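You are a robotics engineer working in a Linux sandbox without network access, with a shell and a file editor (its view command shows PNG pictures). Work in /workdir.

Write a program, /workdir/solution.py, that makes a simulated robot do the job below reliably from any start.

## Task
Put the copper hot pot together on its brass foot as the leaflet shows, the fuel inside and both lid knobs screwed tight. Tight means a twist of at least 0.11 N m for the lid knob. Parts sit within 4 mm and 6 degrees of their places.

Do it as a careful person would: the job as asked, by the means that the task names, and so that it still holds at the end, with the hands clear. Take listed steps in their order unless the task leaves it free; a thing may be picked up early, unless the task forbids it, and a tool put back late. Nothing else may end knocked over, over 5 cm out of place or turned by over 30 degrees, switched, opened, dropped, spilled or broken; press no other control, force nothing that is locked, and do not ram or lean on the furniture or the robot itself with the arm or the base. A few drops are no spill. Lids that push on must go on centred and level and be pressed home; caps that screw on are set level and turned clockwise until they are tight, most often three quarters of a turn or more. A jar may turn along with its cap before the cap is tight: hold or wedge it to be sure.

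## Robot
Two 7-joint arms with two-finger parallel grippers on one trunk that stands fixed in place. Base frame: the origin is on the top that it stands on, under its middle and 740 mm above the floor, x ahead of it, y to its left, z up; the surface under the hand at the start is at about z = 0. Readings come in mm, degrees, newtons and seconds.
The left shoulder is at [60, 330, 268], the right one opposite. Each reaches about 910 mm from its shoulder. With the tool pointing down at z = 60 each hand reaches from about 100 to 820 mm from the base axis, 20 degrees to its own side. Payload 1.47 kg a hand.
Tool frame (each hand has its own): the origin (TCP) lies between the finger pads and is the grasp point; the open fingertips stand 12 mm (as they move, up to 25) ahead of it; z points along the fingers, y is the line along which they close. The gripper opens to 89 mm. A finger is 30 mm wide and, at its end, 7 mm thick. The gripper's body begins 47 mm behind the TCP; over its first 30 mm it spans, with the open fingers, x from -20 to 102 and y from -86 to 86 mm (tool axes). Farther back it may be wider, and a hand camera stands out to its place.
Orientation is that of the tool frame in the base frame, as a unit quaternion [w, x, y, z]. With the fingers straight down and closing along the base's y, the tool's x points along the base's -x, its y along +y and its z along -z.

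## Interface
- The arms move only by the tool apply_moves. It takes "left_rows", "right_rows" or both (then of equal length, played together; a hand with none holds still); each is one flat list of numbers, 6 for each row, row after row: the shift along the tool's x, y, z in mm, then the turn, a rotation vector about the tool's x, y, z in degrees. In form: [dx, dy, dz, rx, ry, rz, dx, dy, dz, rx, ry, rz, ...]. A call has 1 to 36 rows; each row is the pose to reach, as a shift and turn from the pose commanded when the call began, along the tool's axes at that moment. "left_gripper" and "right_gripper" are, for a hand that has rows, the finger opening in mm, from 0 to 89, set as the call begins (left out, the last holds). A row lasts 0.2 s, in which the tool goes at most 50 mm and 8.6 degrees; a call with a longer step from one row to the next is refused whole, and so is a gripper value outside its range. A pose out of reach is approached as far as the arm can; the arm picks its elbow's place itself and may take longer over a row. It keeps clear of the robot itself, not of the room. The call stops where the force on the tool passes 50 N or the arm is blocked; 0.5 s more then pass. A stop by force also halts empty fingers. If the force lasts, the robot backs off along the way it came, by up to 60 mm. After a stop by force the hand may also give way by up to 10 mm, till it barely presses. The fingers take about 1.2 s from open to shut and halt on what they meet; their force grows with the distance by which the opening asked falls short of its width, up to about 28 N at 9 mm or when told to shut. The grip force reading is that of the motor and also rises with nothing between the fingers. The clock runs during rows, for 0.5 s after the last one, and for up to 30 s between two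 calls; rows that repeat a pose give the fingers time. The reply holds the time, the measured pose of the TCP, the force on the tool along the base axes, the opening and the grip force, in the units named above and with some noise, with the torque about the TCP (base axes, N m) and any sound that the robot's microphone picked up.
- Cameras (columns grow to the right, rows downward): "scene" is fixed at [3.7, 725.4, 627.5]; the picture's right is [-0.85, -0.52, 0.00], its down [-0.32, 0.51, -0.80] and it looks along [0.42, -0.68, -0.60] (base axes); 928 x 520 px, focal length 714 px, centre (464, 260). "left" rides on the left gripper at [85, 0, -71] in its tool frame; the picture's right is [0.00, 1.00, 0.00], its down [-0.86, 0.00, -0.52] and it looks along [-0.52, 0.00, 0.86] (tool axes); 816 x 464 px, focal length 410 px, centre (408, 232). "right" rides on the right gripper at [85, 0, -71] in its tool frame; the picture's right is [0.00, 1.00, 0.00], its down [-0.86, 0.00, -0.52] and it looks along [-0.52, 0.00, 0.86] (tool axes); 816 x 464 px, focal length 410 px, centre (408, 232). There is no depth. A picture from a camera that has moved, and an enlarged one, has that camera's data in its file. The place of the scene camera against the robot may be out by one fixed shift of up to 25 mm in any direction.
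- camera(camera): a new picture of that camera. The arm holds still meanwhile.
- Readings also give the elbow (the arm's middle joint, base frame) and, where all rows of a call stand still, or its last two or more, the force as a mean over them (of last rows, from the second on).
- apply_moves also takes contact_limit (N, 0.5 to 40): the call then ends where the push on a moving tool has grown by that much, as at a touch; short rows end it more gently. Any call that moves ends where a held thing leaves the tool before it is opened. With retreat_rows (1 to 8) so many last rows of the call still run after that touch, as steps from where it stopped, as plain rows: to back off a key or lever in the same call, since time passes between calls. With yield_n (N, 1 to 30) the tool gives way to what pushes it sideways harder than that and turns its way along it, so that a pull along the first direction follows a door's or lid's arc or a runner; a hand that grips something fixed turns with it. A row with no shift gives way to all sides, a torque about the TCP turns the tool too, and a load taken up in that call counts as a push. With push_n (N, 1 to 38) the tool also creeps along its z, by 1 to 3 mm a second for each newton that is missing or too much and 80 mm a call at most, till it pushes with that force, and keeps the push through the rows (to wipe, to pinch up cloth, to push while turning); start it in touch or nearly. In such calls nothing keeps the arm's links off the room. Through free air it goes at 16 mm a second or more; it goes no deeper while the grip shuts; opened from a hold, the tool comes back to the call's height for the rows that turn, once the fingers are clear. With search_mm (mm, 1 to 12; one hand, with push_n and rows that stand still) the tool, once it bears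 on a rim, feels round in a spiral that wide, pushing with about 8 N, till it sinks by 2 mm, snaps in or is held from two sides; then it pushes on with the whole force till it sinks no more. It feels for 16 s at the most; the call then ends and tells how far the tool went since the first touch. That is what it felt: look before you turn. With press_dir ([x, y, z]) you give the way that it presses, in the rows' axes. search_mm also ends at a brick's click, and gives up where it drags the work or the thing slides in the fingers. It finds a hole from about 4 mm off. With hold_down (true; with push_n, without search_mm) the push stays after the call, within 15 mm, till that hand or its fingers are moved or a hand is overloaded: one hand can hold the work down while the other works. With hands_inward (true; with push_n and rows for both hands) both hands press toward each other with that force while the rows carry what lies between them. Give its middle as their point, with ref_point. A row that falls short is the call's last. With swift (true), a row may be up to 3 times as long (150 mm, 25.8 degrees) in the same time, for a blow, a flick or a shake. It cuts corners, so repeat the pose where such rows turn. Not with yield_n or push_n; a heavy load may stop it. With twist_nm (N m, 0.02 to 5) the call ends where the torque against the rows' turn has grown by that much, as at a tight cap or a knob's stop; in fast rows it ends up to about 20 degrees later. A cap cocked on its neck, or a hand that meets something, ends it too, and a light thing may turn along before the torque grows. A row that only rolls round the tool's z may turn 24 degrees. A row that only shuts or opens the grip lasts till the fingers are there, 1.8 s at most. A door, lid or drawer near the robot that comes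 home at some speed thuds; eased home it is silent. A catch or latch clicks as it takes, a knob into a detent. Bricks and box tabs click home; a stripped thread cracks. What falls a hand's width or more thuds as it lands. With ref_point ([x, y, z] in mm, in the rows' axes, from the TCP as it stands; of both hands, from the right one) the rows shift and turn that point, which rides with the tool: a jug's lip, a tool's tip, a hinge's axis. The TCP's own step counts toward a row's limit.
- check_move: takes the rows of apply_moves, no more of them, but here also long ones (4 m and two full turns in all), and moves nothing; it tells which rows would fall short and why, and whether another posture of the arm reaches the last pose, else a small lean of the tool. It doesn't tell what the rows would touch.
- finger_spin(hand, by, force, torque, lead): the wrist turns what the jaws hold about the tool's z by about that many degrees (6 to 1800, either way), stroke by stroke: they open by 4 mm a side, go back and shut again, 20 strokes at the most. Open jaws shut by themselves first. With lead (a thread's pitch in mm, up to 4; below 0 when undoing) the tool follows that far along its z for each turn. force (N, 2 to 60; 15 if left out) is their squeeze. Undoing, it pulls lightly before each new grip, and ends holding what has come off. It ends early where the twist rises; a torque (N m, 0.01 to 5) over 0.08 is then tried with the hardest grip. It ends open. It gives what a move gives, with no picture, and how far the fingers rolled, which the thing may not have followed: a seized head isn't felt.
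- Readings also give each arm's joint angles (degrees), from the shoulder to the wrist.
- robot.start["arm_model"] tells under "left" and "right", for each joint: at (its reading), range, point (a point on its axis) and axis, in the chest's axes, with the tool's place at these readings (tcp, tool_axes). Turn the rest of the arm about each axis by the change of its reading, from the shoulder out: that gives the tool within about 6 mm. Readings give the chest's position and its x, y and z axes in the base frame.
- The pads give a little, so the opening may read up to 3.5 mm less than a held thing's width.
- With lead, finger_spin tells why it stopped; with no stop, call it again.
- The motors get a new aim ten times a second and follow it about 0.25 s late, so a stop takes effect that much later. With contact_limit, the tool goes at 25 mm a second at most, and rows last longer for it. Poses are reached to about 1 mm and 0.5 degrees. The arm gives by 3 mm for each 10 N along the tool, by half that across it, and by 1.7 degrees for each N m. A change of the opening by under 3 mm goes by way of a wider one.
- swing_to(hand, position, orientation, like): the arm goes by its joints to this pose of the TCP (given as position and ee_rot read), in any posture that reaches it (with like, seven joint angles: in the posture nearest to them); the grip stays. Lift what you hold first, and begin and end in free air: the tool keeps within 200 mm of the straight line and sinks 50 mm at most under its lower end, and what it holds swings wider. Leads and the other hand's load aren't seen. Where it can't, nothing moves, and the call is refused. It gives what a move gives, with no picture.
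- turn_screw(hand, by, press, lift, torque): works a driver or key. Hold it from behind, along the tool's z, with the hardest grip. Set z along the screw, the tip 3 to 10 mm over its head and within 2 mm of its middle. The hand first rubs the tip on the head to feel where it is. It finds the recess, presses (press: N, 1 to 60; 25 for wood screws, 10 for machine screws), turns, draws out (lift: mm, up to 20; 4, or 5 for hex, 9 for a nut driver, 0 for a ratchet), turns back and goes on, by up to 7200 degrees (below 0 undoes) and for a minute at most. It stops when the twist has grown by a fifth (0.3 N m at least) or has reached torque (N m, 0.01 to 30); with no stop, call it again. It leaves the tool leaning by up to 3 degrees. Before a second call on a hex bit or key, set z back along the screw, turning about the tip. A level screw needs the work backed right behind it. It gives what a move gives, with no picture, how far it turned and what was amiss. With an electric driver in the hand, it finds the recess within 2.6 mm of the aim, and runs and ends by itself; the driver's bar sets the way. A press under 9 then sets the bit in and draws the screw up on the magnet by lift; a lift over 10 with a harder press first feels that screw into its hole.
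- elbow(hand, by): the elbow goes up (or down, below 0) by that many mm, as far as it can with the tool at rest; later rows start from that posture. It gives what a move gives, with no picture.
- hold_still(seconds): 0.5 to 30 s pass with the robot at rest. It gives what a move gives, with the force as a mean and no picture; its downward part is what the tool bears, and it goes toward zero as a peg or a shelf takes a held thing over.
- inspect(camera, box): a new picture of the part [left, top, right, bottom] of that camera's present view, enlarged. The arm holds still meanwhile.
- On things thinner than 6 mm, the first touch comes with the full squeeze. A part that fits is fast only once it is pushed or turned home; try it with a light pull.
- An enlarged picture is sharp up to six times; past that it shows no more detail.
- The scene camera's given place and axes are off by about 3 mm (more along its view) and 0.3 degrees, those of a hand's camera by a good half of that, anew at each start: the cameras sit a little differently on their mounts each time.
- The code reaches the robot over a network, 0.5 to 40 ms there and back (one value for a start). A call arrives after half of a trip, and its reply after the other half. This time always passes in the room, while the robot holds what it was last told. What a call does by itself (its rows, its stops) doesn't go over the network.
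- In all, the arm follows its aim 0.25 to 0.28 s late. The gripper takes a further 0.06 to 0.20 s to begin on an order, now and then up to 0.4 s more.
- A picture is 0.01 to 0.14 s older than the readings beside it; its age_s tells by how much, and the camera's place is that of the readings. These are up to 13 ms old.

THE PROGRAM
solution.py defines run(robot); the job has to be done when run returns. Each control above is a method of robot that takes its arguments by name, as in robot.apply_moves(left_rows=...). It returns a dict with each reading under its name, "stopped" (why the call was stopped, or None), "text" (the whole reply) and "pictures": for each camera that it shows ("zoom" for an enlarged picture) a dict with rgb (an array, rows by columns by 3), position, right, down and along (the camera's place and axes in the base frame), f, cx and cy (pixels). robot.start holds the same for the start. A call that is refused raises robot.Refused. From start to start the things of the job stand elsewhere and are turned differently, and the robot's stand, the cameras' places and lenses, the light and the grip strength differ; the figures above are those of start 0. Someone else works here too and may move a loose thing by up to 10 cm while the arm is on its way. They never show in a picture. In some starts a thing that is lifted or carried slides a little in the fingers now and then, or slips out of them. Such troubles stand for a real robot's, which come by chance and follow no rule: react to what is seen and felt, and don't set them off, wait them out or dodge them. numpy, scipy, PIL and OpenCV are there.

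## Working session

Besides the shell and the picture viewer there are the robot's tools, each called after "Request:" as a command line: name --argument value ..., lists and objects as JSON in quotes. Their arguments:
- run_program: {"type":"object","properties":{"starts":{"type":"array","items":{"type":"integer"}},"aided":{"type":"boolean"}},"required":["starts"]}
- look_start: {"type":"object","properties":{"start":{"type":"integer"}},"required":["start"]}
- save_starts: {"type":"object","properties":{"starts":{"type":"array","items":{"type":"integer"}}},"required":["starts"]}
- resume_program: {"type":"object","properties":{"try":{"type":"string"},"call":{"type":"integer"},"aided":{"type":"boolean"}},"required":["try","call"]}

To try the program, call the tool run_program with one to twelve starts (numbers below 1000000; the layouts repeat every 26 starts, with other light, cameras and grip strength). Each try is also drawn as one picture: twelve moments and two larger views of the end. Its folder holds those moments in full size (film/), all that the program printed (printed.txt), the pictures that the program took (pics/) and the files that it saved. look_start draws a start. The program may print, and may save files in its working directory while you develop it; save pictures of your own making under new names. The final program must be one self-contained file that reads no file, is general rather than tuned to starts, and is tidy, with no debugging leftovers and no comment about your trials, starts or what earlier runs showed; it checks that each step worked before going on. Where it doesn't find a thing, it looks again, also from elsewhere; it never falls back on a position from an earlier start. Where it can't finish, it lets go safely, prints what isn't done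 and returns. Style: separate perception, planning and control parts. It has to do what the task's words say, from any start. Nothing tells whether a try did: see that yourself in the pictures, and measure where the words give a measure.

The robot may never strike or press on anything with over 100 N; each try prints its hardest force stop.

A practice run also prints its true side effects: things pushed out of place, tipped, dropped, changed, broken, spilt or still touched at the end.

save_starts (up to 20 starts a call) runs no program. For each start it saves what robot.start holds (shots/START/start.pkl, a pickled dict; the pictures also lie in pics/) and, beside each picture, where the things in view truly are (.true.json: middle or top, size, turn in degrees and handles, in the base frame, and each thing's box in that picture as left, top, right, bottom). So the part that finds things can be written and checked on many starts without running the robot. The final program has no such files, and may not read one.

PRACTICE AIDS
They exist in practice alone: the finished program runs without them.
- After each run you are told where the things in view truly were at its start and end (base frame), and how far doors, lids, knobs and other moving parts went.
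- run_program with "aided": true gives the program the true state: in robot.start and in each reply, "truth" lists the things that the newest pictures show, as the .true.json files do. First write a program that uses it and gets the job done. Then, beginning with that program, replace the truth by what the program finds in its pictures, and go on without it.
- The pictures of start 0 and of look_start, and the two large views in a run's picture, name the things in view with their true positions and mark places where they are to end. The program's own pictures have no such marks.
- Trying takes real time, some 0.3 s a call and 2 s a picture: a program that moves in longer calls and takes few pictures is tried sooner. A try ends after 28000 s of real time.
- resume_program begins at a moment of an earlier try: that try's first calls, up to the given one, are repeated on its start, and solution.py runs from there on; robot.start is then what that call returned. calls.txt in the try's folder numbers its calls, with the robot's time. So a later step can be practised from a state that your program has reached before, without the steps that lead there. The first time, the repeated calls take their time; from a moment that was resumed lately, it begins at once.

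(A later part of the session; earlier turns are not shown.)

Request:
run_program --starts '[6018,6019,6020,6021,6022,6023,6024,6025,6026,6027,6028,6029]'

```text
start 6018: the program ran to its end; ended at 634 s after 515 calls; force stops 0; side effects: none; picture: runs/047_start6018/film.png
truly, at the start (base frame, mm): brass foot middle [261.0, 359.0, 7.0], turned -102.0 degrees; fuel cup middle [423.0, 473.0, 11.0], turned -99.0 degrees; fuel tablet middle [489.0, 402.0, 9.0], turned -165.0 degrees; vented stand middle [443.0, 595.0, 29.0], turned 21.0 degrees; copper bowl middle [199.0, 579.0, 38.0], turned 48.0 degrees; copper chimney middle [466.0, 327.0, 35.0], turned -179.0 degrees; ring lid middle [296.0, 140.0, 16.0], turned 18.0 degrees; brass damper middle [394.0, 325.0, 16.0], turned 93.0 degrees; lid knob middle [386.0, 9.0, 13.0], turned -6.0 degrees; lid knob middle [463.0, 216.0, 13.0], turned 151.0 degrees; bitter melon ring middle [157.0, 808.0, 13.0], turned 90.0 degrees; bitter melon ring middle [229.0, 808.0, 13.0], turned 107.0 degrees; bitter melon ring middle [303.0, 808.0, 13.0], turned 124.0 degrees; pierced corn round middle [157.0, 882.0, 17.0], turned 90.0 degrees; food tray middle [266.0, 845.0, 6.0], turned -90.0 degrees; pierced corn round middle [229.0, 882.0, 17.0], turned 107.0 degrees
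truly, at the end (base frame, mm): brass foot middle [261.0, 359.0, 7.0], turned -102.0 degrees; vented stand middle [261.0, 360.0, 35.0], turned -7.0 degrees; copper bowl middle [262.0, 360.0, 94.0], turned -88.0 degrees; copper chimney middle [262.0, 360.0, 153.0], turned -163.0 degrees; ring lid middle [261.0, 358.0, 122.0], turned 92.0 degrees; brass damper middle [261.0, 359.0, 196.0], turned 108.0 degrees; lid knob middle [259.0, 423.0, 128.0], turned -95.0 degrees; lid knob middle [263.0, 293.0, 128.0], turned -135.0 degrees; bitter melon ring middle [229.0, 808.0, 13.0], turned 107.0 degrees; bitter melon ring middle [157.0, 808.0, 13.0], turned 90.0 degrees; bitter melon ring middle [303.0, 808.0, 13.0], turned 124.0 degrees; bitter melon ring middle [375.0, 808.0, 13.0], turned 141.0 degrees; food tray middle [266.0, 845.0, 6.0], turned -90.0 degrees; pierced corn round middle [229.0, 882.0, 17.0], turned 107.0 degrees; square pot middle [346.0, -375.0, 32.0], turned -90.0 degrees; pierced corn round middle [157.0, 882.0, 17.0], turned 90.0 degrees
The fuel cup is fitted.
The fuel tablet is fitted.
The vented stand is fitted.
Setback: the copper bowl is no longer under the hand.
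The copper bowl is not where it was.
The copper bowl is fitted.
The copper chimney is fitted.
The ring lid is fitted.
The knob is tight at 0.20 N m.
The lid knob is fitted.
The knob is tight at 0.21 N m.
The lid knob is fitted.
The brass damper is fitted.
The hot pot is together.

start 6019: the program ran to its end; ended at 605 s after 474 calls; force stops 0; side effects: none; picture: runs/047_start6019/film.png
truly, at the start (base frame, mm): brass foot middle [308.0, 74.0, 7.0], turned 146.0 degrees; fuel cup middle [477.0, 197.0, 11.0], turned 102.0 degrees; fuel tablet middle [468.0, 66.0, 9.0], turned -68.0 degrees; vented stand middle [444.0, 318.0, 29.0], turned 88.0 degrees; copper bowl middle [239.0, 291.0, 38.0], turned 104.0 degrees; copper chimney middle [471.0, -12.0, 35.0], turned -123.0 degrees; ring lid middle [303.0, -127.0, 16.0], turned -90.0 degrees; brass damper middle [342.0, -273.0, 16.0], turned 11.0 degrees; lid knob middle [479.0, -99.0, 13.0], turned -40.0 degrees; lid knob middle [475.0, -245.0, 13.0], turned 74.0 degrees; copper pot leaflet middle [630.0, 70.0, 133.0], turned -90.0 degrees; slotted divider middle [346.0, -386.0, 37.0], turned 0.0 degrees; bitter melon ring middle [375.0, 508.0, 13.0], turned 141.0 degrees; slotted divider middle [346.0, -421.0, 37.0], turned 0.0 degrees
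truly, at the end (base frame, mm): brass foot middle [309.0, 74.0, 7.0], turned 145.0 degrees; fuel cup middle [308.0, 74.0, 17.0], turned 87.0 degrees; fuel tablet middle [308.0, 73.0, 19.0], turned -85.0 degrees; vented stand middle [309.0, 75.0, 35.0], turned 42.0 degrees; copper bowl middle [310.0, 75.0, 94.0], turned 147.0 degrees; copper chimney middle [310.0, 75.0, 153.0], turned -125.0 degrees; ring lid middle [309.0, 73.0, 122.0], turned -32.0 degrees; brass damper middle [309.0, 74.0, 196.0], turned 56.0 degrees; lid knob middle [253.0, 108.0, 128.0], turned 4.0 degrees; lid knob middle [364.0, 39.0, 128.0], turned 25.0 degrees; pierced corn round middle [229.0, 582.0, 17.0], turned 107.0 degrees; pierced corn round middle [156.0, 582.0, 17.0], turned 90.0 degrees; pierced corn round middle [302.0, 582.0, 17.0], turned 124.0 degrees; pierced lotus slice middle [208.0, 695.0, 12.0], turned 141.0 degrees; bitter melon ring middle [229.0, 508.0, 13.0], turned 107.0 degrees; fish cake tube middle [131.0, 695.0, 17.0], turned 141.0 degrees
The fuel cup is fitted.
The fuel tablet is fitted.
The vented stand is fitted.
The copper bowl is fitted.
The copper chimney is fitted.
The ring lid is fitted.
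The knob is tight at 0.18 N m.
The lid knob is fitted.
The knob is tight at 0.18 N m.
The lid knob is fitted.
The brass damper is fitted.
The hot pot is together.

start 6020: the program ran to its end; ended at 583 s after 462 calls; force stops 0; side effects: none; picture: runs/047_start6020/film.png
truly, at the start (base frame, mm): brass foot middle [283.0, 409.0, 7.0], turned -106.0 degrees; fuel cup middle [467.0, 441.0, 11.0], turned 23.0 degrees; fuel tablet middle [337.0, 272.0, 9.0], turned 117.0 degrees; vented stand middle [459.0, 705.0, 29.0], turned -27.0 degrees; copper bowl middle [218.0, 612.0, 38.0], turned -98.0 degrees; copper chimney middle [359.0, 548.0, 35.0], turned 171.0 degrees; ring lid middle [319.0, 136.0, 16.0], turned 87.0 degrees; brass damper middle [460.0, 596.0, 16.0], turned -56.0 degrees; lid knob middle [449.0, 284.0, 13.0], turned 73.0 degrees; lid knob middle [443.0, 96.0, 13.0], turned 170.0 degrees; copper pot leaflet middle [632.0, 409.0, 133.0], turned -89.0 degrees; slotted divider middle [346.0, -36.0, 37.0], turned 0.0 degrees; slotted divider middle [346.0, -71.0, 37.0], turned 0.0 degrees; slotted divider middle [346.0, -106.0, 37.0], turned 0.0 degrees; divider rack middle [346.0, -89.0, 14.0], turned -90.0 degrees; slotted divider middle [346.0, -141.0, 37.0], turned 0.0 degrees
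truly, at the end (base frame, mm): brass foot middle [283.0, 409.0, 7.0], turned -106.0 degrees; vented stand middle [282.0, 409.0, 35.0], turned 31.0 degrees; copper bowl middle [283.0, 409.0, 94.0], turned -77.0 degrees; copper chimney middle [283.0, 409.0, 153.0], turned 154.0 degrees; ring lid middle [282.0, 408.0, 122.0], turned 103.0 degrees; brass damper middle [283.0, 410.0, 196.0], turned -72.0 degrees; lid knob middle [297.0, 344.0, 128.0], turned -64.0 degrees; lid knob middle [267.0, 471.0, 128.0], turned -74.0 degrees; bitter melon ring middle [229.0, 858.0, 13.0], turned 107.0 degrees; bitter melon ring middle [156.0, 858.0, 13.0], turned 90.0 degrees; bitter melon ring middle [302.0, 858.0, 13.0], turned 124.0 degrees; bitter melon ring middle [375.0, 858.0, 13.0], turned 141.0 degrees; food tray middle [266.0, 895.0, 6.0], turned -90.0 degrees; square pot middle [346.0, -325.0, 32.0], turned -90.0 degrees; pierced corn round middle [229.0, 932.0, 17.0], turned 107.0 degrees
The fuel cup is fitted.
The fuel tablet is fitted.
The vented stand is fitted.
The copper bowl is fitted.
The copper chimney is fitted.
The ring lid is fitted.
The knob is tight at 0.18 N m.
The lid knob is fitted.
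The knob is tight at 0.17 N m.
The lid knob is fitted.
The brass damper is fitted.
The hot pot is together.

start 6021: the program ran to its end; ended at 634 s after 510 calls; force stops 0; side effects: none; picture: runs/047_start6021/film.png
truly, at the start (base frame, mm): brass foot middle [251.0, 67.0, 7.0], turned 124.0 degrees; fuel cup middle [406.0, 131.0, 11.0], turned 56.0 degrees; fuel tablet middle [388.0, 50.0, 9.0], turned 1.0 degrees; vented stand middle [486.0, 328.0, 29.0], turned -89.0 degrees; copper bowl middle [336.0, 275.0, 38.0], turned -3.0 degrees; copper chimney middle [469.0, 12.0, 35.0], turned 84.0 degrees; ring lid middle [302.0, -168.0, 16.0], turned 37.0 degrees; brass damper middle [456.0, -141.0, 16.0], turned 92.0 degrees; lid knob middle [527.0, -211.0, 13.0], turned 8.0 degrees; lid knob middle [503.0, -260.0, 13.0], turned -151.0 degrees; slotted divider middle [346.0, -386.0, 37.0], turned 0.0 degrees; copper pot leaflet middle [633.0, 40.0, 133.0], turned -88.0 degrees; slotted divider middle [346.0, -421.0, 37.0], turned 0.0 degrees; slotted divider middle [346.0, -456.0, 37.0], turned 0.0 degrees; divider rack middle [346.0, -439.0, 14.0], turned -90.0 degrees; bitter melon ring middle [375.0, 508.0, 13.0], turned 141.0 degrees
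truly, at the end (base frame, mm): brass foot middle [251.0, 67.0, 7.0], turned 124.0 degrees; fuel cup middle [252.0, 67.0, 17.0], turned 25.0 degrees; fuel tablet middle [251.0, 66.0, 19.0], turned -14.0 degrees; vented stand middle [251.0, 66.0, 35.0], turned -147.0 degrees; copper bowl middle [250.0, 66.0, 94.0], turned -16.0 degrees; copper chimney middle [250.0, 66.0, 153.0], turned 55.0 degrees; ring lid middle [250.0, 67.0, 122.0], turned -16.0 degrees; brass damper middle [251.0, 66.0, 196.0], turned 137.0 degrees; lid knob middle [188.0, 85.0, 128.0], turned -53.0 degrees; lid knob middle [313.0, 49.0, 128.0], turned -166.0 degrees; pierced corn round middle [229.0, 582.0, 17.0], turned 107.0 degrees; pierced corn round middle [156.0, 582.0, 17.0], turned 90.0 degrees; pierced corn round middle [302.0, 582.0, 17.0], turned 124.0 degrees; pierced lotus slice middle [208.0, 695.0, 12.0], turned 141.0 degrees; fish cake tube middle [131.0, 695.0, 17.0], turned 141.0 degrees; bitter melon ring middle [229.0, 508.0, 13.0], turned 107.0 degrees
The fuel cup is fitted.
The fuel tablet is fitted.
The vented stand is fitted.
The copper bowl is fitted.
Setback: the copper chimney is no longer under the hand.
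The copper chimney is not where it was.
The copper chimney is fitted.
The ring lid is fitted.
The knob is tight at 0.18 N m.
The lid knob is fitted.
The knob is tight at 0.18 N m.
The lid knob is fitted.
The brass damper is fitted.
The hot pot is together.

start 6022: the program ran to its end; ended at 613 s after 488 calls; force stops 0; side effects: none; picture: runs/047_start6022/film.png
truly, at the start (base frame, mm): brass foot middle [290.0, 333.0, 7.0], turned -97.0 degrees; fuel cup middle [468.0, 333.0, 11.0], turned 44.0 degrees; fuel tablet middle [434.0, 420.0, 9.0], turned 148.0 degrees; vented stand middle [529.0, 595.0, 29.0], turned 6.0 degrees; copper bowl middle [221.0, 532.0, 38.0], turned 176.0 degrees; copper chimney middle [415.0, 252.0, 35.0], turned 88.0 degrees; ring lid middle [304.0, 108.0, 16.0], turned -161.0 degrees; brass damper middle [470.0, 154.0, 16.0], turned -143.0 degrees; lid knob middle [480.0, 63.0, 13.0], turned 170.0 degrees; lid knob middle [513.0, 10.0, 13.0], turned -164.0 degrees; slotted divider middle [346.0, -136.0, 37.0], turned 0.0 degrees; slotted divider middle [346.0, -171.0, 37.0], turned 0.0 degrees; copper pot leaflet middle [630.0, 320.0, 133.0], turned -90.0 degrees; slotted divider middle [346.0, -206.0, 37.0], turned 0.0 degrees; bitter melon ring middle [375.0, 758.0, 13.0], turned 141.0 degrees; divider rack middle [346.0, -189.0, 14.0], turned -90.0 degrees
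truly, at the end (base frame, mm): brass foot middle [291.0, 333.0, 7.0], turned -97.0 degrees; fuel cup middle [291.0, 333.0, 17.0], turned -1.0 degrees; vented stand middle [291.0, 333.0, 35.0], turned -24.0 degrees; copper bowl middle [291.0, 334.0, 94.0], turned 92.0 degrees; copper chimney middle [291.0, 333.0, 153.0], turned 105.0 degrees; ring lid middle [290.0, 333.0, 122.0], turned -89.0 degrees; brass damper middle [290.0, 333.0, 196.0], turned -113.0 degrees; lid knob middle [290.0, 268.0, 128.0], turned 125.0 degrees; lid knob middle [289.0, 398.0, 128.0], turned 5.0 degrees; bitter melon ring middle [229.0, 758.0, 13.0], turned 107.0 degrees; bitter melon ring middle [302.0, 758.0, 13.0], turned 124.0 degrees; food tray middle [266.0, 795.0, 6.0], turned -90.0 degrees; bitter melon ring middle [375.0, 758.0, 13.0], turned 141.0 degrees; pierced corn round middle [302.0, 832.0, 17.0], turned 124.0 degrees; square pot middle [346.0, -425.0, 32.0], turned -90.0 degrees; pierced corn round middle [375.0, 832.0, 17.0], turned 141.0 degrees
The fuel cup stopped 5.0 mm over its seat.
The fuel cup is fitted.
The fuel tablet is fitted.
The vented stand is fitted.
The copper bowl is fitted.
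The copper chimney is fitted.
The ring lid is fitted.
The knob is tight at 0.19 N m.
The lid knob is fitted.
The knob is tight at 0.18 N m.
The lid knob is fitted.
The brass damper is fitted.
The hot pot is together.

start 6023: the program ran to its end; ended at 616 s after 523 calls; force stops 0; side effects: none; picture: runs/047_start6023/film.png
truly, at the start (base frame, mm): brass foot middle [287.0, 362.0, 7.0], turned -85.0 degrees; fuel cup middle [365.0, 228.0, 11.0], turned 173.0 degrees; fuel tablet middle [425.0, 500.0, 9.0], turned 173.0 degrees; vented stand middle [316.0, 605.0, 29.0], turned -127.0 degrees; copper bowl middle [138.0, 562.0, 38.0], turned -176.0 degrees; copper chimney middle [475.0, 310.0, 35.0], turned 91.0 degrees; ring lid middle [189.0, 159.0, 16.0], turned 89.0 degrees; brass damper middle [342.0, 104.0, 16.0], turned 13.0 degrees; lid knob middle [324.0, 24.0, 13.0], turned 134.0 degrees; lid knob middle [391.0, 42.0, 13.0], turned 151.0 degrees; bitter melon ring middle [157.0, 808.0, 13.0], turned 90.0 degrees; bitter melon ring middle [229.0, 808.0, 13.0], turned 107.0 degrees; slotted divider middle [346.0, -86.0, 37.0], turned 0.0 degrees; bitter melon ring middle [303.0, 808.0, 13.0], turned 124.0 degrees; slotted divider middle [346.0, -122.0, 37.0], turned 0.0 degrees; pierced corn round middle [157.0, 882.0, 17.0], turned 90.0 degrees
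truly, at the end (base frame, mm): brass foot middle [287.0, 362.0, 7.0], turned -85.0 degrees; fuel cup middle [287.0, 362.0, 17.0], turned -157.0 degrees; vented stand middle [287.0, 363.0, 35.0], turned -168.0 degrees; copper bowl middle [285.0, 363.0, 94.0], turned 101.0 degrees; copper chimney middle [286.0, 362.0, 153.0], turned 104.0 degrees; ring lid middle [286.0, 362.0, 122.0], turned 102.0 degrees; brass damper middle [286.0, 363.0, 196.0], turned 58.0 degrees; lid knob middle [300.0, 298.0, 128.0], turned -140.0 degrees; lid knob middle [273.0, 425.0, 128.0], turned 42.0 degrees; bitter melon ring middle [229.0, 808.0, 13.0], turned 107.0 degrees; bitter melon ring middle [157.0, 808.0, 13.0], turned 90.0 degrees; bitter melon ring middle [303.0, 808.0, 13.0], turned 124.0 degrees; food tray middle [266.0, 845.0, 6.0], turned -90.0 degrees; pierced corn round middle [229.0, 882.0, 17.0], turned 107.0 degrees; square pot middle [346.0, -375.0, 32.0], turned -90.0 degrees; pierced corn round middle [157.0, 882.0, 17.0], turned 90.0 degrees
The fuel cup is fitted.
The fuel tablet is fitted.
Setback: stopped in row 8 (left hand): the held thing left the tool.
The vented stand is fitted.
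The copper bowl is fitted.
The copper chimney is fitted.
The ring lid is fitted.
The knob is tight at 0.20 N m.
The lid knob is fitted.
The knob is tight at 0.17 N m.
The lid knob is fitted.
The brass damper is fitted.
The hot pot is together.

start 6024: the program ran to its end; ended at 603 s after 483 calls; force stops 0; side effects: none; picture: runs/047_start6024/film.png
truly, at the start (base frame, mm): brass foot middle [258.0, 198.0, 7.0], turned -81.0 degrees; fuel cup middle [454.0, 288.0, 11.0], turned -56.0 degrees; fuel tablet middle [408.0, 210.0, 9.0], turned 104.0 degrees; vented stand middle [395.0, 425.0, 29.0], turned 92.0 degrees; copper bowl middle [236.0, 422.0, 38.0], turned -101.0 degrees; copper chimney middle [433.0, 115.0, 35.0], turned 104.0 degrees; ring lid middle [180.0, -32.0, 16.0], turned 14.0 degrees; brass damper middle [523.0, -186.0, 16.0], turned -122.0 degrees; lid knob middle [481.0, -69.0, 13.0], turned -103.0 degrees; lid knob middle [340.0, 72.0, 13.0], turned 32.0 degrees; copper pot leaflet middle [632.0, 160.0, 133.0], turned -89.0 degrees; bitter melon ring middle [375.0, 608.0, 13.0], turned 141.0 degrees; bitter melon ring middle [303.0, 608.0, 13.0], turned 124.0 degrees; pierced corn round middle [375.0, 682.0, 17.0], turned 141.0 degrees; pierced corn round middle [303.0, 682.0, 17.0], turned 124.0 degrees; food tray middle [266.0, 645.0, 6.0], turned -90.0 degrees
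truly, at the end (base frame, mm): brass foot middle [258.0, 197.0, 7.0], turned -81.0 degrees; vented stand middle [258.0, 197.0, 35.0], turned 45.0 degrees; copper bowl middle [259.0, 197.0, 94.0], turned -121.0 degrees; copper chimney middle [259.0, 197.0, 153.0], turned 103.0 degrees; ring lid middle [259.0, 197.0, 122.0], turned 58.0 degrees; brass damper middle [259.0, 198.0, 196.0], turned -78.0 degrees; lid knob middle [294.0, 252.0, 128.0], turned 12.0 degrees; lid knob middle [224.0, 142.0, 128.0], turned -77.0 degrees; bitter melon ring middle [229.0, 608.0, 13.0], turned 107.0 degrees; pierced corn round middle [229.0, 682.0, 17.0], turned 107.0 degrees; bitter melon ring middle [157.0, 608.0, 13.0], turned 90.0 degrees; bitter melon ring middle [303.0, 608.0, 13.0], turned 124.0 degrees; pierced corn round middle [157.0, 682.0, 17.0], turned 90.0 degrees; pierced corn round middle [303.0, 682.0, 17.0], turned 124.0 degrees; food tray middle [266.0, 645.0, 6.0], turned -90.0 degrees; square pot middle [346.0, -575.0, 32.0], turned -90.0 degrees
The fuel cup is fitted.
The fuel tablet is fitted.
The vented stand is fitted.
The copper bowl is fitted.
The copper chimney is fitted.
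The ring lid is fitted.
The knob is tight at 0.19 N m.
The lid knob is fitted.
The knob is tight at 0.18 N m.
The lid knob is fitted.
The brass damper is fitted.
The hot pot is together.

start 6025: the program ran to its end; ended at 588 s after 462 calls; force stops 0; side effects: none; picture: runs/047_start6025/film.png
truly, at the start (base frame, mm): brass foot middle [213.0, 88.0, 7.0], turned -57.0 degrees; fuel cup middle [412.0, 181.0, 11.0], turned 40.0 degrees; fuel tablet middle [366.0, 8.0, 9.0], turned -13.0 degrees; vented stand middle [464.0, 329.0, 29.0], turned 96.0 degrees; copper bowl middle [286.0, 329.0, 38.0], turned -98.0 degrees; copper chimney middle [467.0, 16.0, 35.0], turned 91.0 degrees; ring lid middle [298.0, -225.0, 16.0], turned -65.0 degrees; brass damper middle [473.0, -238.0, 16.0], turned -153.0 degrees; lid knob middle [377.0, -53.0, 13.0], turned 58.0 degrees; lid knob middle [369.0, 65.0, 13.0], turned -128.0 degrees; copper pot leaflet middle [628.0, 45.0, 133.0], turned -91.0 degrees; bitter melon ring middle [375.0, 508.0, 13.0], turned 141.0 degrees; bitter melon ring middle [303.0, 508.0, 13.0], turned 124.0 degrees; slotted divider middle [346.0, -386.0, 37.0], turned 0.0 degrees; slotted divider middle [346.0, -422.0, 37.0], turned 0.0 degrees; food tray middle [266.0, 545.0, 6.0], turned -90.0 degrees
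truly, at the end (base frame, mm): brass foot middle [213.0, 87.0, 7.0], turned -57.0 degrees; copper bowl middle [213.0, 88.0, 94.0], turned -152.0 degrees; copper chimney middle [213.0, 88.0, 153.0], turned 73.0 degrees; ring lid middle [213.0, 87.0, 122.0], turned -152.0 degrees; brass damper middle [213.0, 88.0, 196.0], turned -93.0 degrees; lid knob middle [155.0, 57.0, 128.0], turned 14.0 degrees; lid knob middle [270.0, 118.0, 128.0], turned 64.0 degrees; pierced corn round middle [303.0, 582.0, 17.0], turned 124.0 degrees; food tray middle [266.0, 545.0, 6.0], turned -90.0 degrees; slotted divider middle [346.0, -492.0, 37.0], turned 0.0 degrees; square pot middle [346.0, -675.0, 32.0], turned -90.0 degrees; pierced corn round middle [375.0, 582.0, 17.0], turned 141.0 degrees; slotted divider middle [346.0, -456.0, 37.0], turned 0.0 degrees; slotted divider middle [346.0, -422.0, 37.0], turned 0.0 degrees; slate stand middle [319.0, 810.0, 16.0], turned -90.0 degrees; divider rack middle [346.0, -439.0, 14.0], turned -90.0 degrees
The fuel cup is fitted.
The fuel tablet is fitted.
The vented stand is fitted.
The copper bowl is fitted.
The copper chimney is fitted.
The ring lid is fitted.
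The knob is tight at 0.17 N m.
The lid knob is fitted.
The knob is tight at 0.17 N m.
The lid knob is fitted.
The brass damper is fitted.
The hot pot is together.

start 6026: the program ran to its end; ended at 677 s after 543 calls; force stops 0; side effects: none; picture: runs/047_start6026/film.png
truly, at the start (base frame, mm): brass foot middle [248.0, 420.0, 7.0], turned -90.0 degrees; fuel cup middle [432.0, 509.0, 11.0], turned 102.0 degrees; fuel tablet middle [407.0, 434.0, 9.0], turned -10.0 degrees; vented stand middle [357.0, 641.0, 29.0], turned 94.0 degrees; copper bowl middle [51.0, 571.0, 38.0], turned -172.0 degrees; copper chimney middle [427.0, 339.0, 35.0], turned 84.0 degrees; ring lid middle [246.0, 144.0, 16.0], turned -162.0 degrees; brass damper middle [453.0, 126.0, 16.0], turned -100.0 degrees; lid knob middle [263.0, 576.0, 13.0], turned 92.0 degrees; lid knob middle [106.0, 426.0, 13.0], turned 38.0 degrees; slotted divider middle [296.0, -36.0, 37.0], turned 0.0 degrees; slotted divider middle [296.0, -72.0, 37.0], turned 0.0 degrees; slotted divider middle [296.0, -106.0, 37.0], turned 0.0 degrees; slotted divider middle [296.0, -142.0, 37.0], turned 0.0 degrees; bitter melon ring middle [107.0, 858.0, 13.0], turned 90.0 degrees; bitter melon ring middle [179.0, 858.0, 13.0], turned 107.0 degrees
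truly, at the end (base frame, mm): brass foot middle [248.0, 420.0, 7.0], turned -90.0 degrees; fuel cup middle [247.0, 420.0, 17.0], turned 15.0 degrees; vented stand middle [248.0, 419.0, 35.0], turned 123.0 degrees; copper bowl middle [249.0, 420.0, 94.0], turned 120.0 degrees; copper chimney middle [249.0, 420.0, 153.0], turned 111.0 degrees; ring lid middle [248.0, 419.0, 122.0], turned -61.0 degrees; brass damper middle [249.0, 419.0, 196.0], turned -40.0 degrees; lid knob middle [217.0, 476.0, 128.0], turned -119.0 degrees; lid knob middle [280.0, 363.0, 128.0], turned -53.0 degrees; bitter melon ring middle [253.0, 858.0, 13.0], turned 124.0 degrees; food tray middle [216.0, 895.0, 6.0], turned -90.0 degrees; square pot middle [296.0, -325.0, 32.0], turned -90.0 degrees
Setback: stopped in row 12 (left hand): the held thing left the tool.
The fuel cup is fitted.
The fuel tablet is fitted.
The vented stand is fitted.
The copper bowl is fitted.
The copper chimney is fitted.
The ring lid is fitted.
The knob is tight at 0.17 N m.
The lid knob is fitted.
Moving the lid knob to a free place; it is tilted by 0 degrees.
The knob is tight at 0.17 N m.
The lid knob is fitted.
The brass damper is fitted.
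The hot pot is together.

start 6027: the program ran to its end; ended at 591 s after 465 calls; force stops 0; side effects: none; picture: runs/047_start6027/film.png
truly, at the start (base frame, mm): brass foot middle [223.0, 73.0, 7.0], turned -119.0 degrees; fuel cup middle [431.0, 235.0, 11.0], turned 162.0 degrees; fuel tablet middle [410.0, 68.0, 9.0], turned -123.0 degrees; vented stand middle [434.0, 382.0, 29.0], turned -90.0 degrees; copper bowl middle [251.0, 277.0, 38.0], turned -176.0 degrees; copper chimney middle [466.0, -62.0, 35.0], turned 101.0 degrees; ring lid middle [245.0, -155.0, 16.0], turned -65.0 degrees; brass damper middle [409.0, -145.0, 16.0], turned -175.0 degrees; lid knob middle [422.0, -338.0, 13.0], turned 68.0 degrees; lid knob middle [431.0, -224.0, 13.0], turned 153.0 degrees; slotted divider middle [346.0, -386.0, 37.0], turned 0.0 degrees; copper pot leaflet middle [638.0, 73.0, 133.0], turned -90.0 degrees; slotted divider middle [346.0, -421.0, 37.0], turned 0.0 degrees; slotted divider middle [346.0, -456.0, 37.0], turned 0.0 degrees; divider rack middle [346.0, -439.0, 14.0], turned -90.0 degrees; slotted divider middle [346.0, -491.0, 37.0], turned 0.0 degrees
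truly, at the end (base frame, mm): brass foot middle [223.0, 73.0, 7.0], turned -119.0 degrees; fuel cup middle [223.0, 73.0, 17.0], turned 117.0 degrees; fuel tablet middle [224.0, 71.0, 19.0], turned -137.0 degrees; vented stand middle [223.0, 73.0, 35.0], turned -153.0 degrees; copper bowl middle [223.0, 71.0, 94.0], turned 159.0 degrees; copper chimney middle [223.0, 71.0, 153.0], turned 80.0 degrees; ring lid middle [224.0, 71.0, 122.0], turned -20.0 degrees; brass damper middle [223.0, 72.0, 196.0], turned -131.0 degrees; lid knob middle [285.0, 49.0, 128.0], turned 17.0 degrees; lid knob middle [163.0, 93.0, 128.0], turned 54.0 degrees; pierced corn round middle [229.0, 582.0, 17.0], turned 107.0 degrees; pierced corn round middle [156.0, 582.0, 17.0], turned 90.0 degrees; pierced corn round middle [302.0, 582.0, 17.0], turned 124.0 degrees; pierced lotus slice middle [208.0, 695.0, 12.0], turned 141.0 degrees; bitter melon ring middle [229.0, 508.0, 13.0], turned 107.0 degrees; fish cake tube middle [131.0, 695.0, 17.0], turned 141.0 degrees
The fuel cup is fitted.
The fuel tablet is fitted.
The vented stand is fitted.
The copper bowl is fitted.
The copper chimney is fitted.
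The ring lid is fitted.
The knob is tight at 0.18 N m.
The lid knob is fitted.
The knob is tight at 0.19 N m.
The lid knob is fitted.
The brass damper is fitted.
The hot pot is together.

start 6028: the program ran to its end; ended at 663 s after 535 calls; force stops 0; side effects: none; picture: runs/047_start6028/film.png
truly, at the start (base frame, mm): brass foot middle [249.0, 85.0, 7.0], turned -157.0 degrees; fuel cup middle [428.0, 205.0, 11.0], turned 21.0 degrees; fuel tablet middle [409.0, 43.0, 9.0], turned 9.0 degrees; vented stand middle [415.0, 321.0, 29.0], turned 97.0 degrees; copper bowl middle [238.0, 295.0, 38.0], turned 0.0 degrees; copper chimney middle [474.0, -27.0, 35.0], turned 85.0 degrees; ring lid middle [304.0, -129.0, 16.0], turned -91.0 degrees; brass damper middle [485.0, -242.0, 16.0], turned -51.0 degrees; lid knob middle [169.0, -156.0, 13.0], turned 169.0 degrees; lid knob middle [527.0, -172.0, 13.0], turned -109.0 degrees; copper pot leaflet middle [630.0, 70.0, 133.0], turned -90.0 degrees; bitter melon ring middle [375.0, 508.0, 13.0], turned 141.0 degrees; slotted divider middle [346.0, -386.0, 37.0], turned 0.0 degrees; slotted divider middle [346.0, -422.0, 37.0], turned 0.0 degrees; food tray middle [266.0, 545.0, 6.0], turned -90.0 degrees; slotted divider middle [346.0, -456.0, 37.0], turned 0.0 degrees
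truly, at the end (base frame, mm): brass foot middle [249.0, 85.0, 7.0], turned -157.0 degrees; copper bowl middle [248.0, 85.0, 94.0], turned 43.0 degrees; copper chimney middle [249.0, 85.0, 153.0], turned 82.0 degrees; ring lid middle [250.0, 85.0, 122.0], turned -135.0 degrees; brass damper middle [249.0, 86.0, 196.0], turned 16.0 degrees; lid knob middle [296.0, 131.0, 128.0], turned -133.0 degrees; lid knob middle [204.0, 39.0, 128.0], turned -29.0 degrees; slotted divider middle [346.0, -492.0, 37.0], turned 0.0 degrees; square pot middle [346.0, -675.0, 32.0], turned -90.0 degrees; slotted divider middle [346.0, -456.0, 37.0], turned 0.0 degrees; slotted divider middle [346.0, -422.0, 37.0], turned 0.0 degrees; divider rack middle [346.0, -439.0, 14.0], turned -90.0 degrees; slotted divider middle [346.0, -386.0, 37.0], turned 0.0 degrees
The fuel cup is fitted.
The fuel tablet is fitted.
The vented stand is fitted.
The copper bowl is fitted.
The copper chimney is fitted.
The ring lid is fitted.
The knob is tight at 0.18 N m.
The lid knob is fitted.
The knob is tight at 0.18 N m.
The lid knob is fitted.
Setback: stopped in row 10 (right hand): the held thing left the tool.
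The brass damper is fitted.
The hot pot is together.

start 6029: the program ran to its end; ended at 617 s after 501 calls; force stops 0; side effects: none; picture: runs/047_start6029/film.png
truly, at the start (base frame, mm): brass foot middle [191.0, 77.0, 7.0], turned -61.0 degrees; fuel cup middle [368.0, 121.0, 11.0], turned 140.0 degrees; fuel tablet middle [453.0, 51.0, 9.0], turned 86.0 degrees; vented stand middle [522.0, 331.0, 29.0], turned -107.0 degrees; copper bowl middle [256.0, 304.0, 38.0], turned -69.0 degrees; copper chimney middle [376.0, 23.0, 35.0], turned 57.0 degrees; ring lid middle [260.0, -168.0, 16.0], turned -79.0 degrees; brass damper middle [408.0, -60.0, 16.0], turned -108.0 degrees; lid knob middle [478.0, -199.0, 13.0], turned 153.0 degrees; lid knob middle [336.0, -307.0, 13.0], turned -176.0 degrees; copper pot leaflet middle [627.0, -5.0, 133.0], turned -88.0 degrees; bitter melon ring middle [375.0, 508.0, 13.0], turned 141.0 degrees; bitter melon ring middle [303.0, 508.0, 13.0], turned 124.0 degrees; slotted divider middle [346.0, -386.0, 37.0], turned 0.0 degrees; pierced corn round middle [375.0, 582.0, 17.0], turned 141.0 degrees; bitter melon ring middle [229.0, 508.0, 13.0], turned 107.0 degrees
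truly, at the end (base frame, mm): brass foot middle [191.0, 78.0, 7.0], turned -61.0 degrees; fuel cup middle [191.0, 79.0, 17.0], turned 156.0 degrees; fuel tablet middle [190.0, 79.0, 19.0], turned 116.0 degrees; copper bowl middle [188.0, 77.0, 94.0], turned 176.0 degrees; copper chimney middle [189.0, 77.0, 153.0], turned 39.0 degrees; ring lid middle [188.0, 77.0, 122.0], turned -4.0 degrees; brass damper middle [190.0, 78.0, 196.0], turned -78.0 degrees; lid knob middle [124.0, 82.0, 128.0], turned 99.0 degrees; lid knob middle [253.0, 72.0, 128.0], turned 115.0 degrees; pierced corn round middle [229.0, 582.0, 17.0], turned 107.0 degrees; pierced corn round middle [157.0, 582.0, 17.0], turned 90.0 degrees; pierced corn round middle [303.0, 582.0, 17.0], turned 124.0 degrees; pierced lotus slice middle [208.0, 695.0, 12.0], turned 141.0 degrees; bitter melon ring middle [229.0, 508.0, 13.0], turned 107.0 degrees; fish cake tube middle [131.0, 695.0, 17.0], turned 141.0 degrees; food tray middle [266.0, 545.0, 6.0], turned -90.0 degrees
The fuel cup is fitted.
The fuel tablet is fitted.
The vented stand stopped 5.3 mm over its seat.
The vented stand is fitted.
The copper bowl is fitted.
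The copper chimney is fitted.
The ring lid is fitted.
The knob is tight at 0.22 N m.
The lid knob is fitted.
The knob is tight at 0.18 N m.
The lid knob is fitted.
The brass damper is fitted.
The hot pot is together.
```

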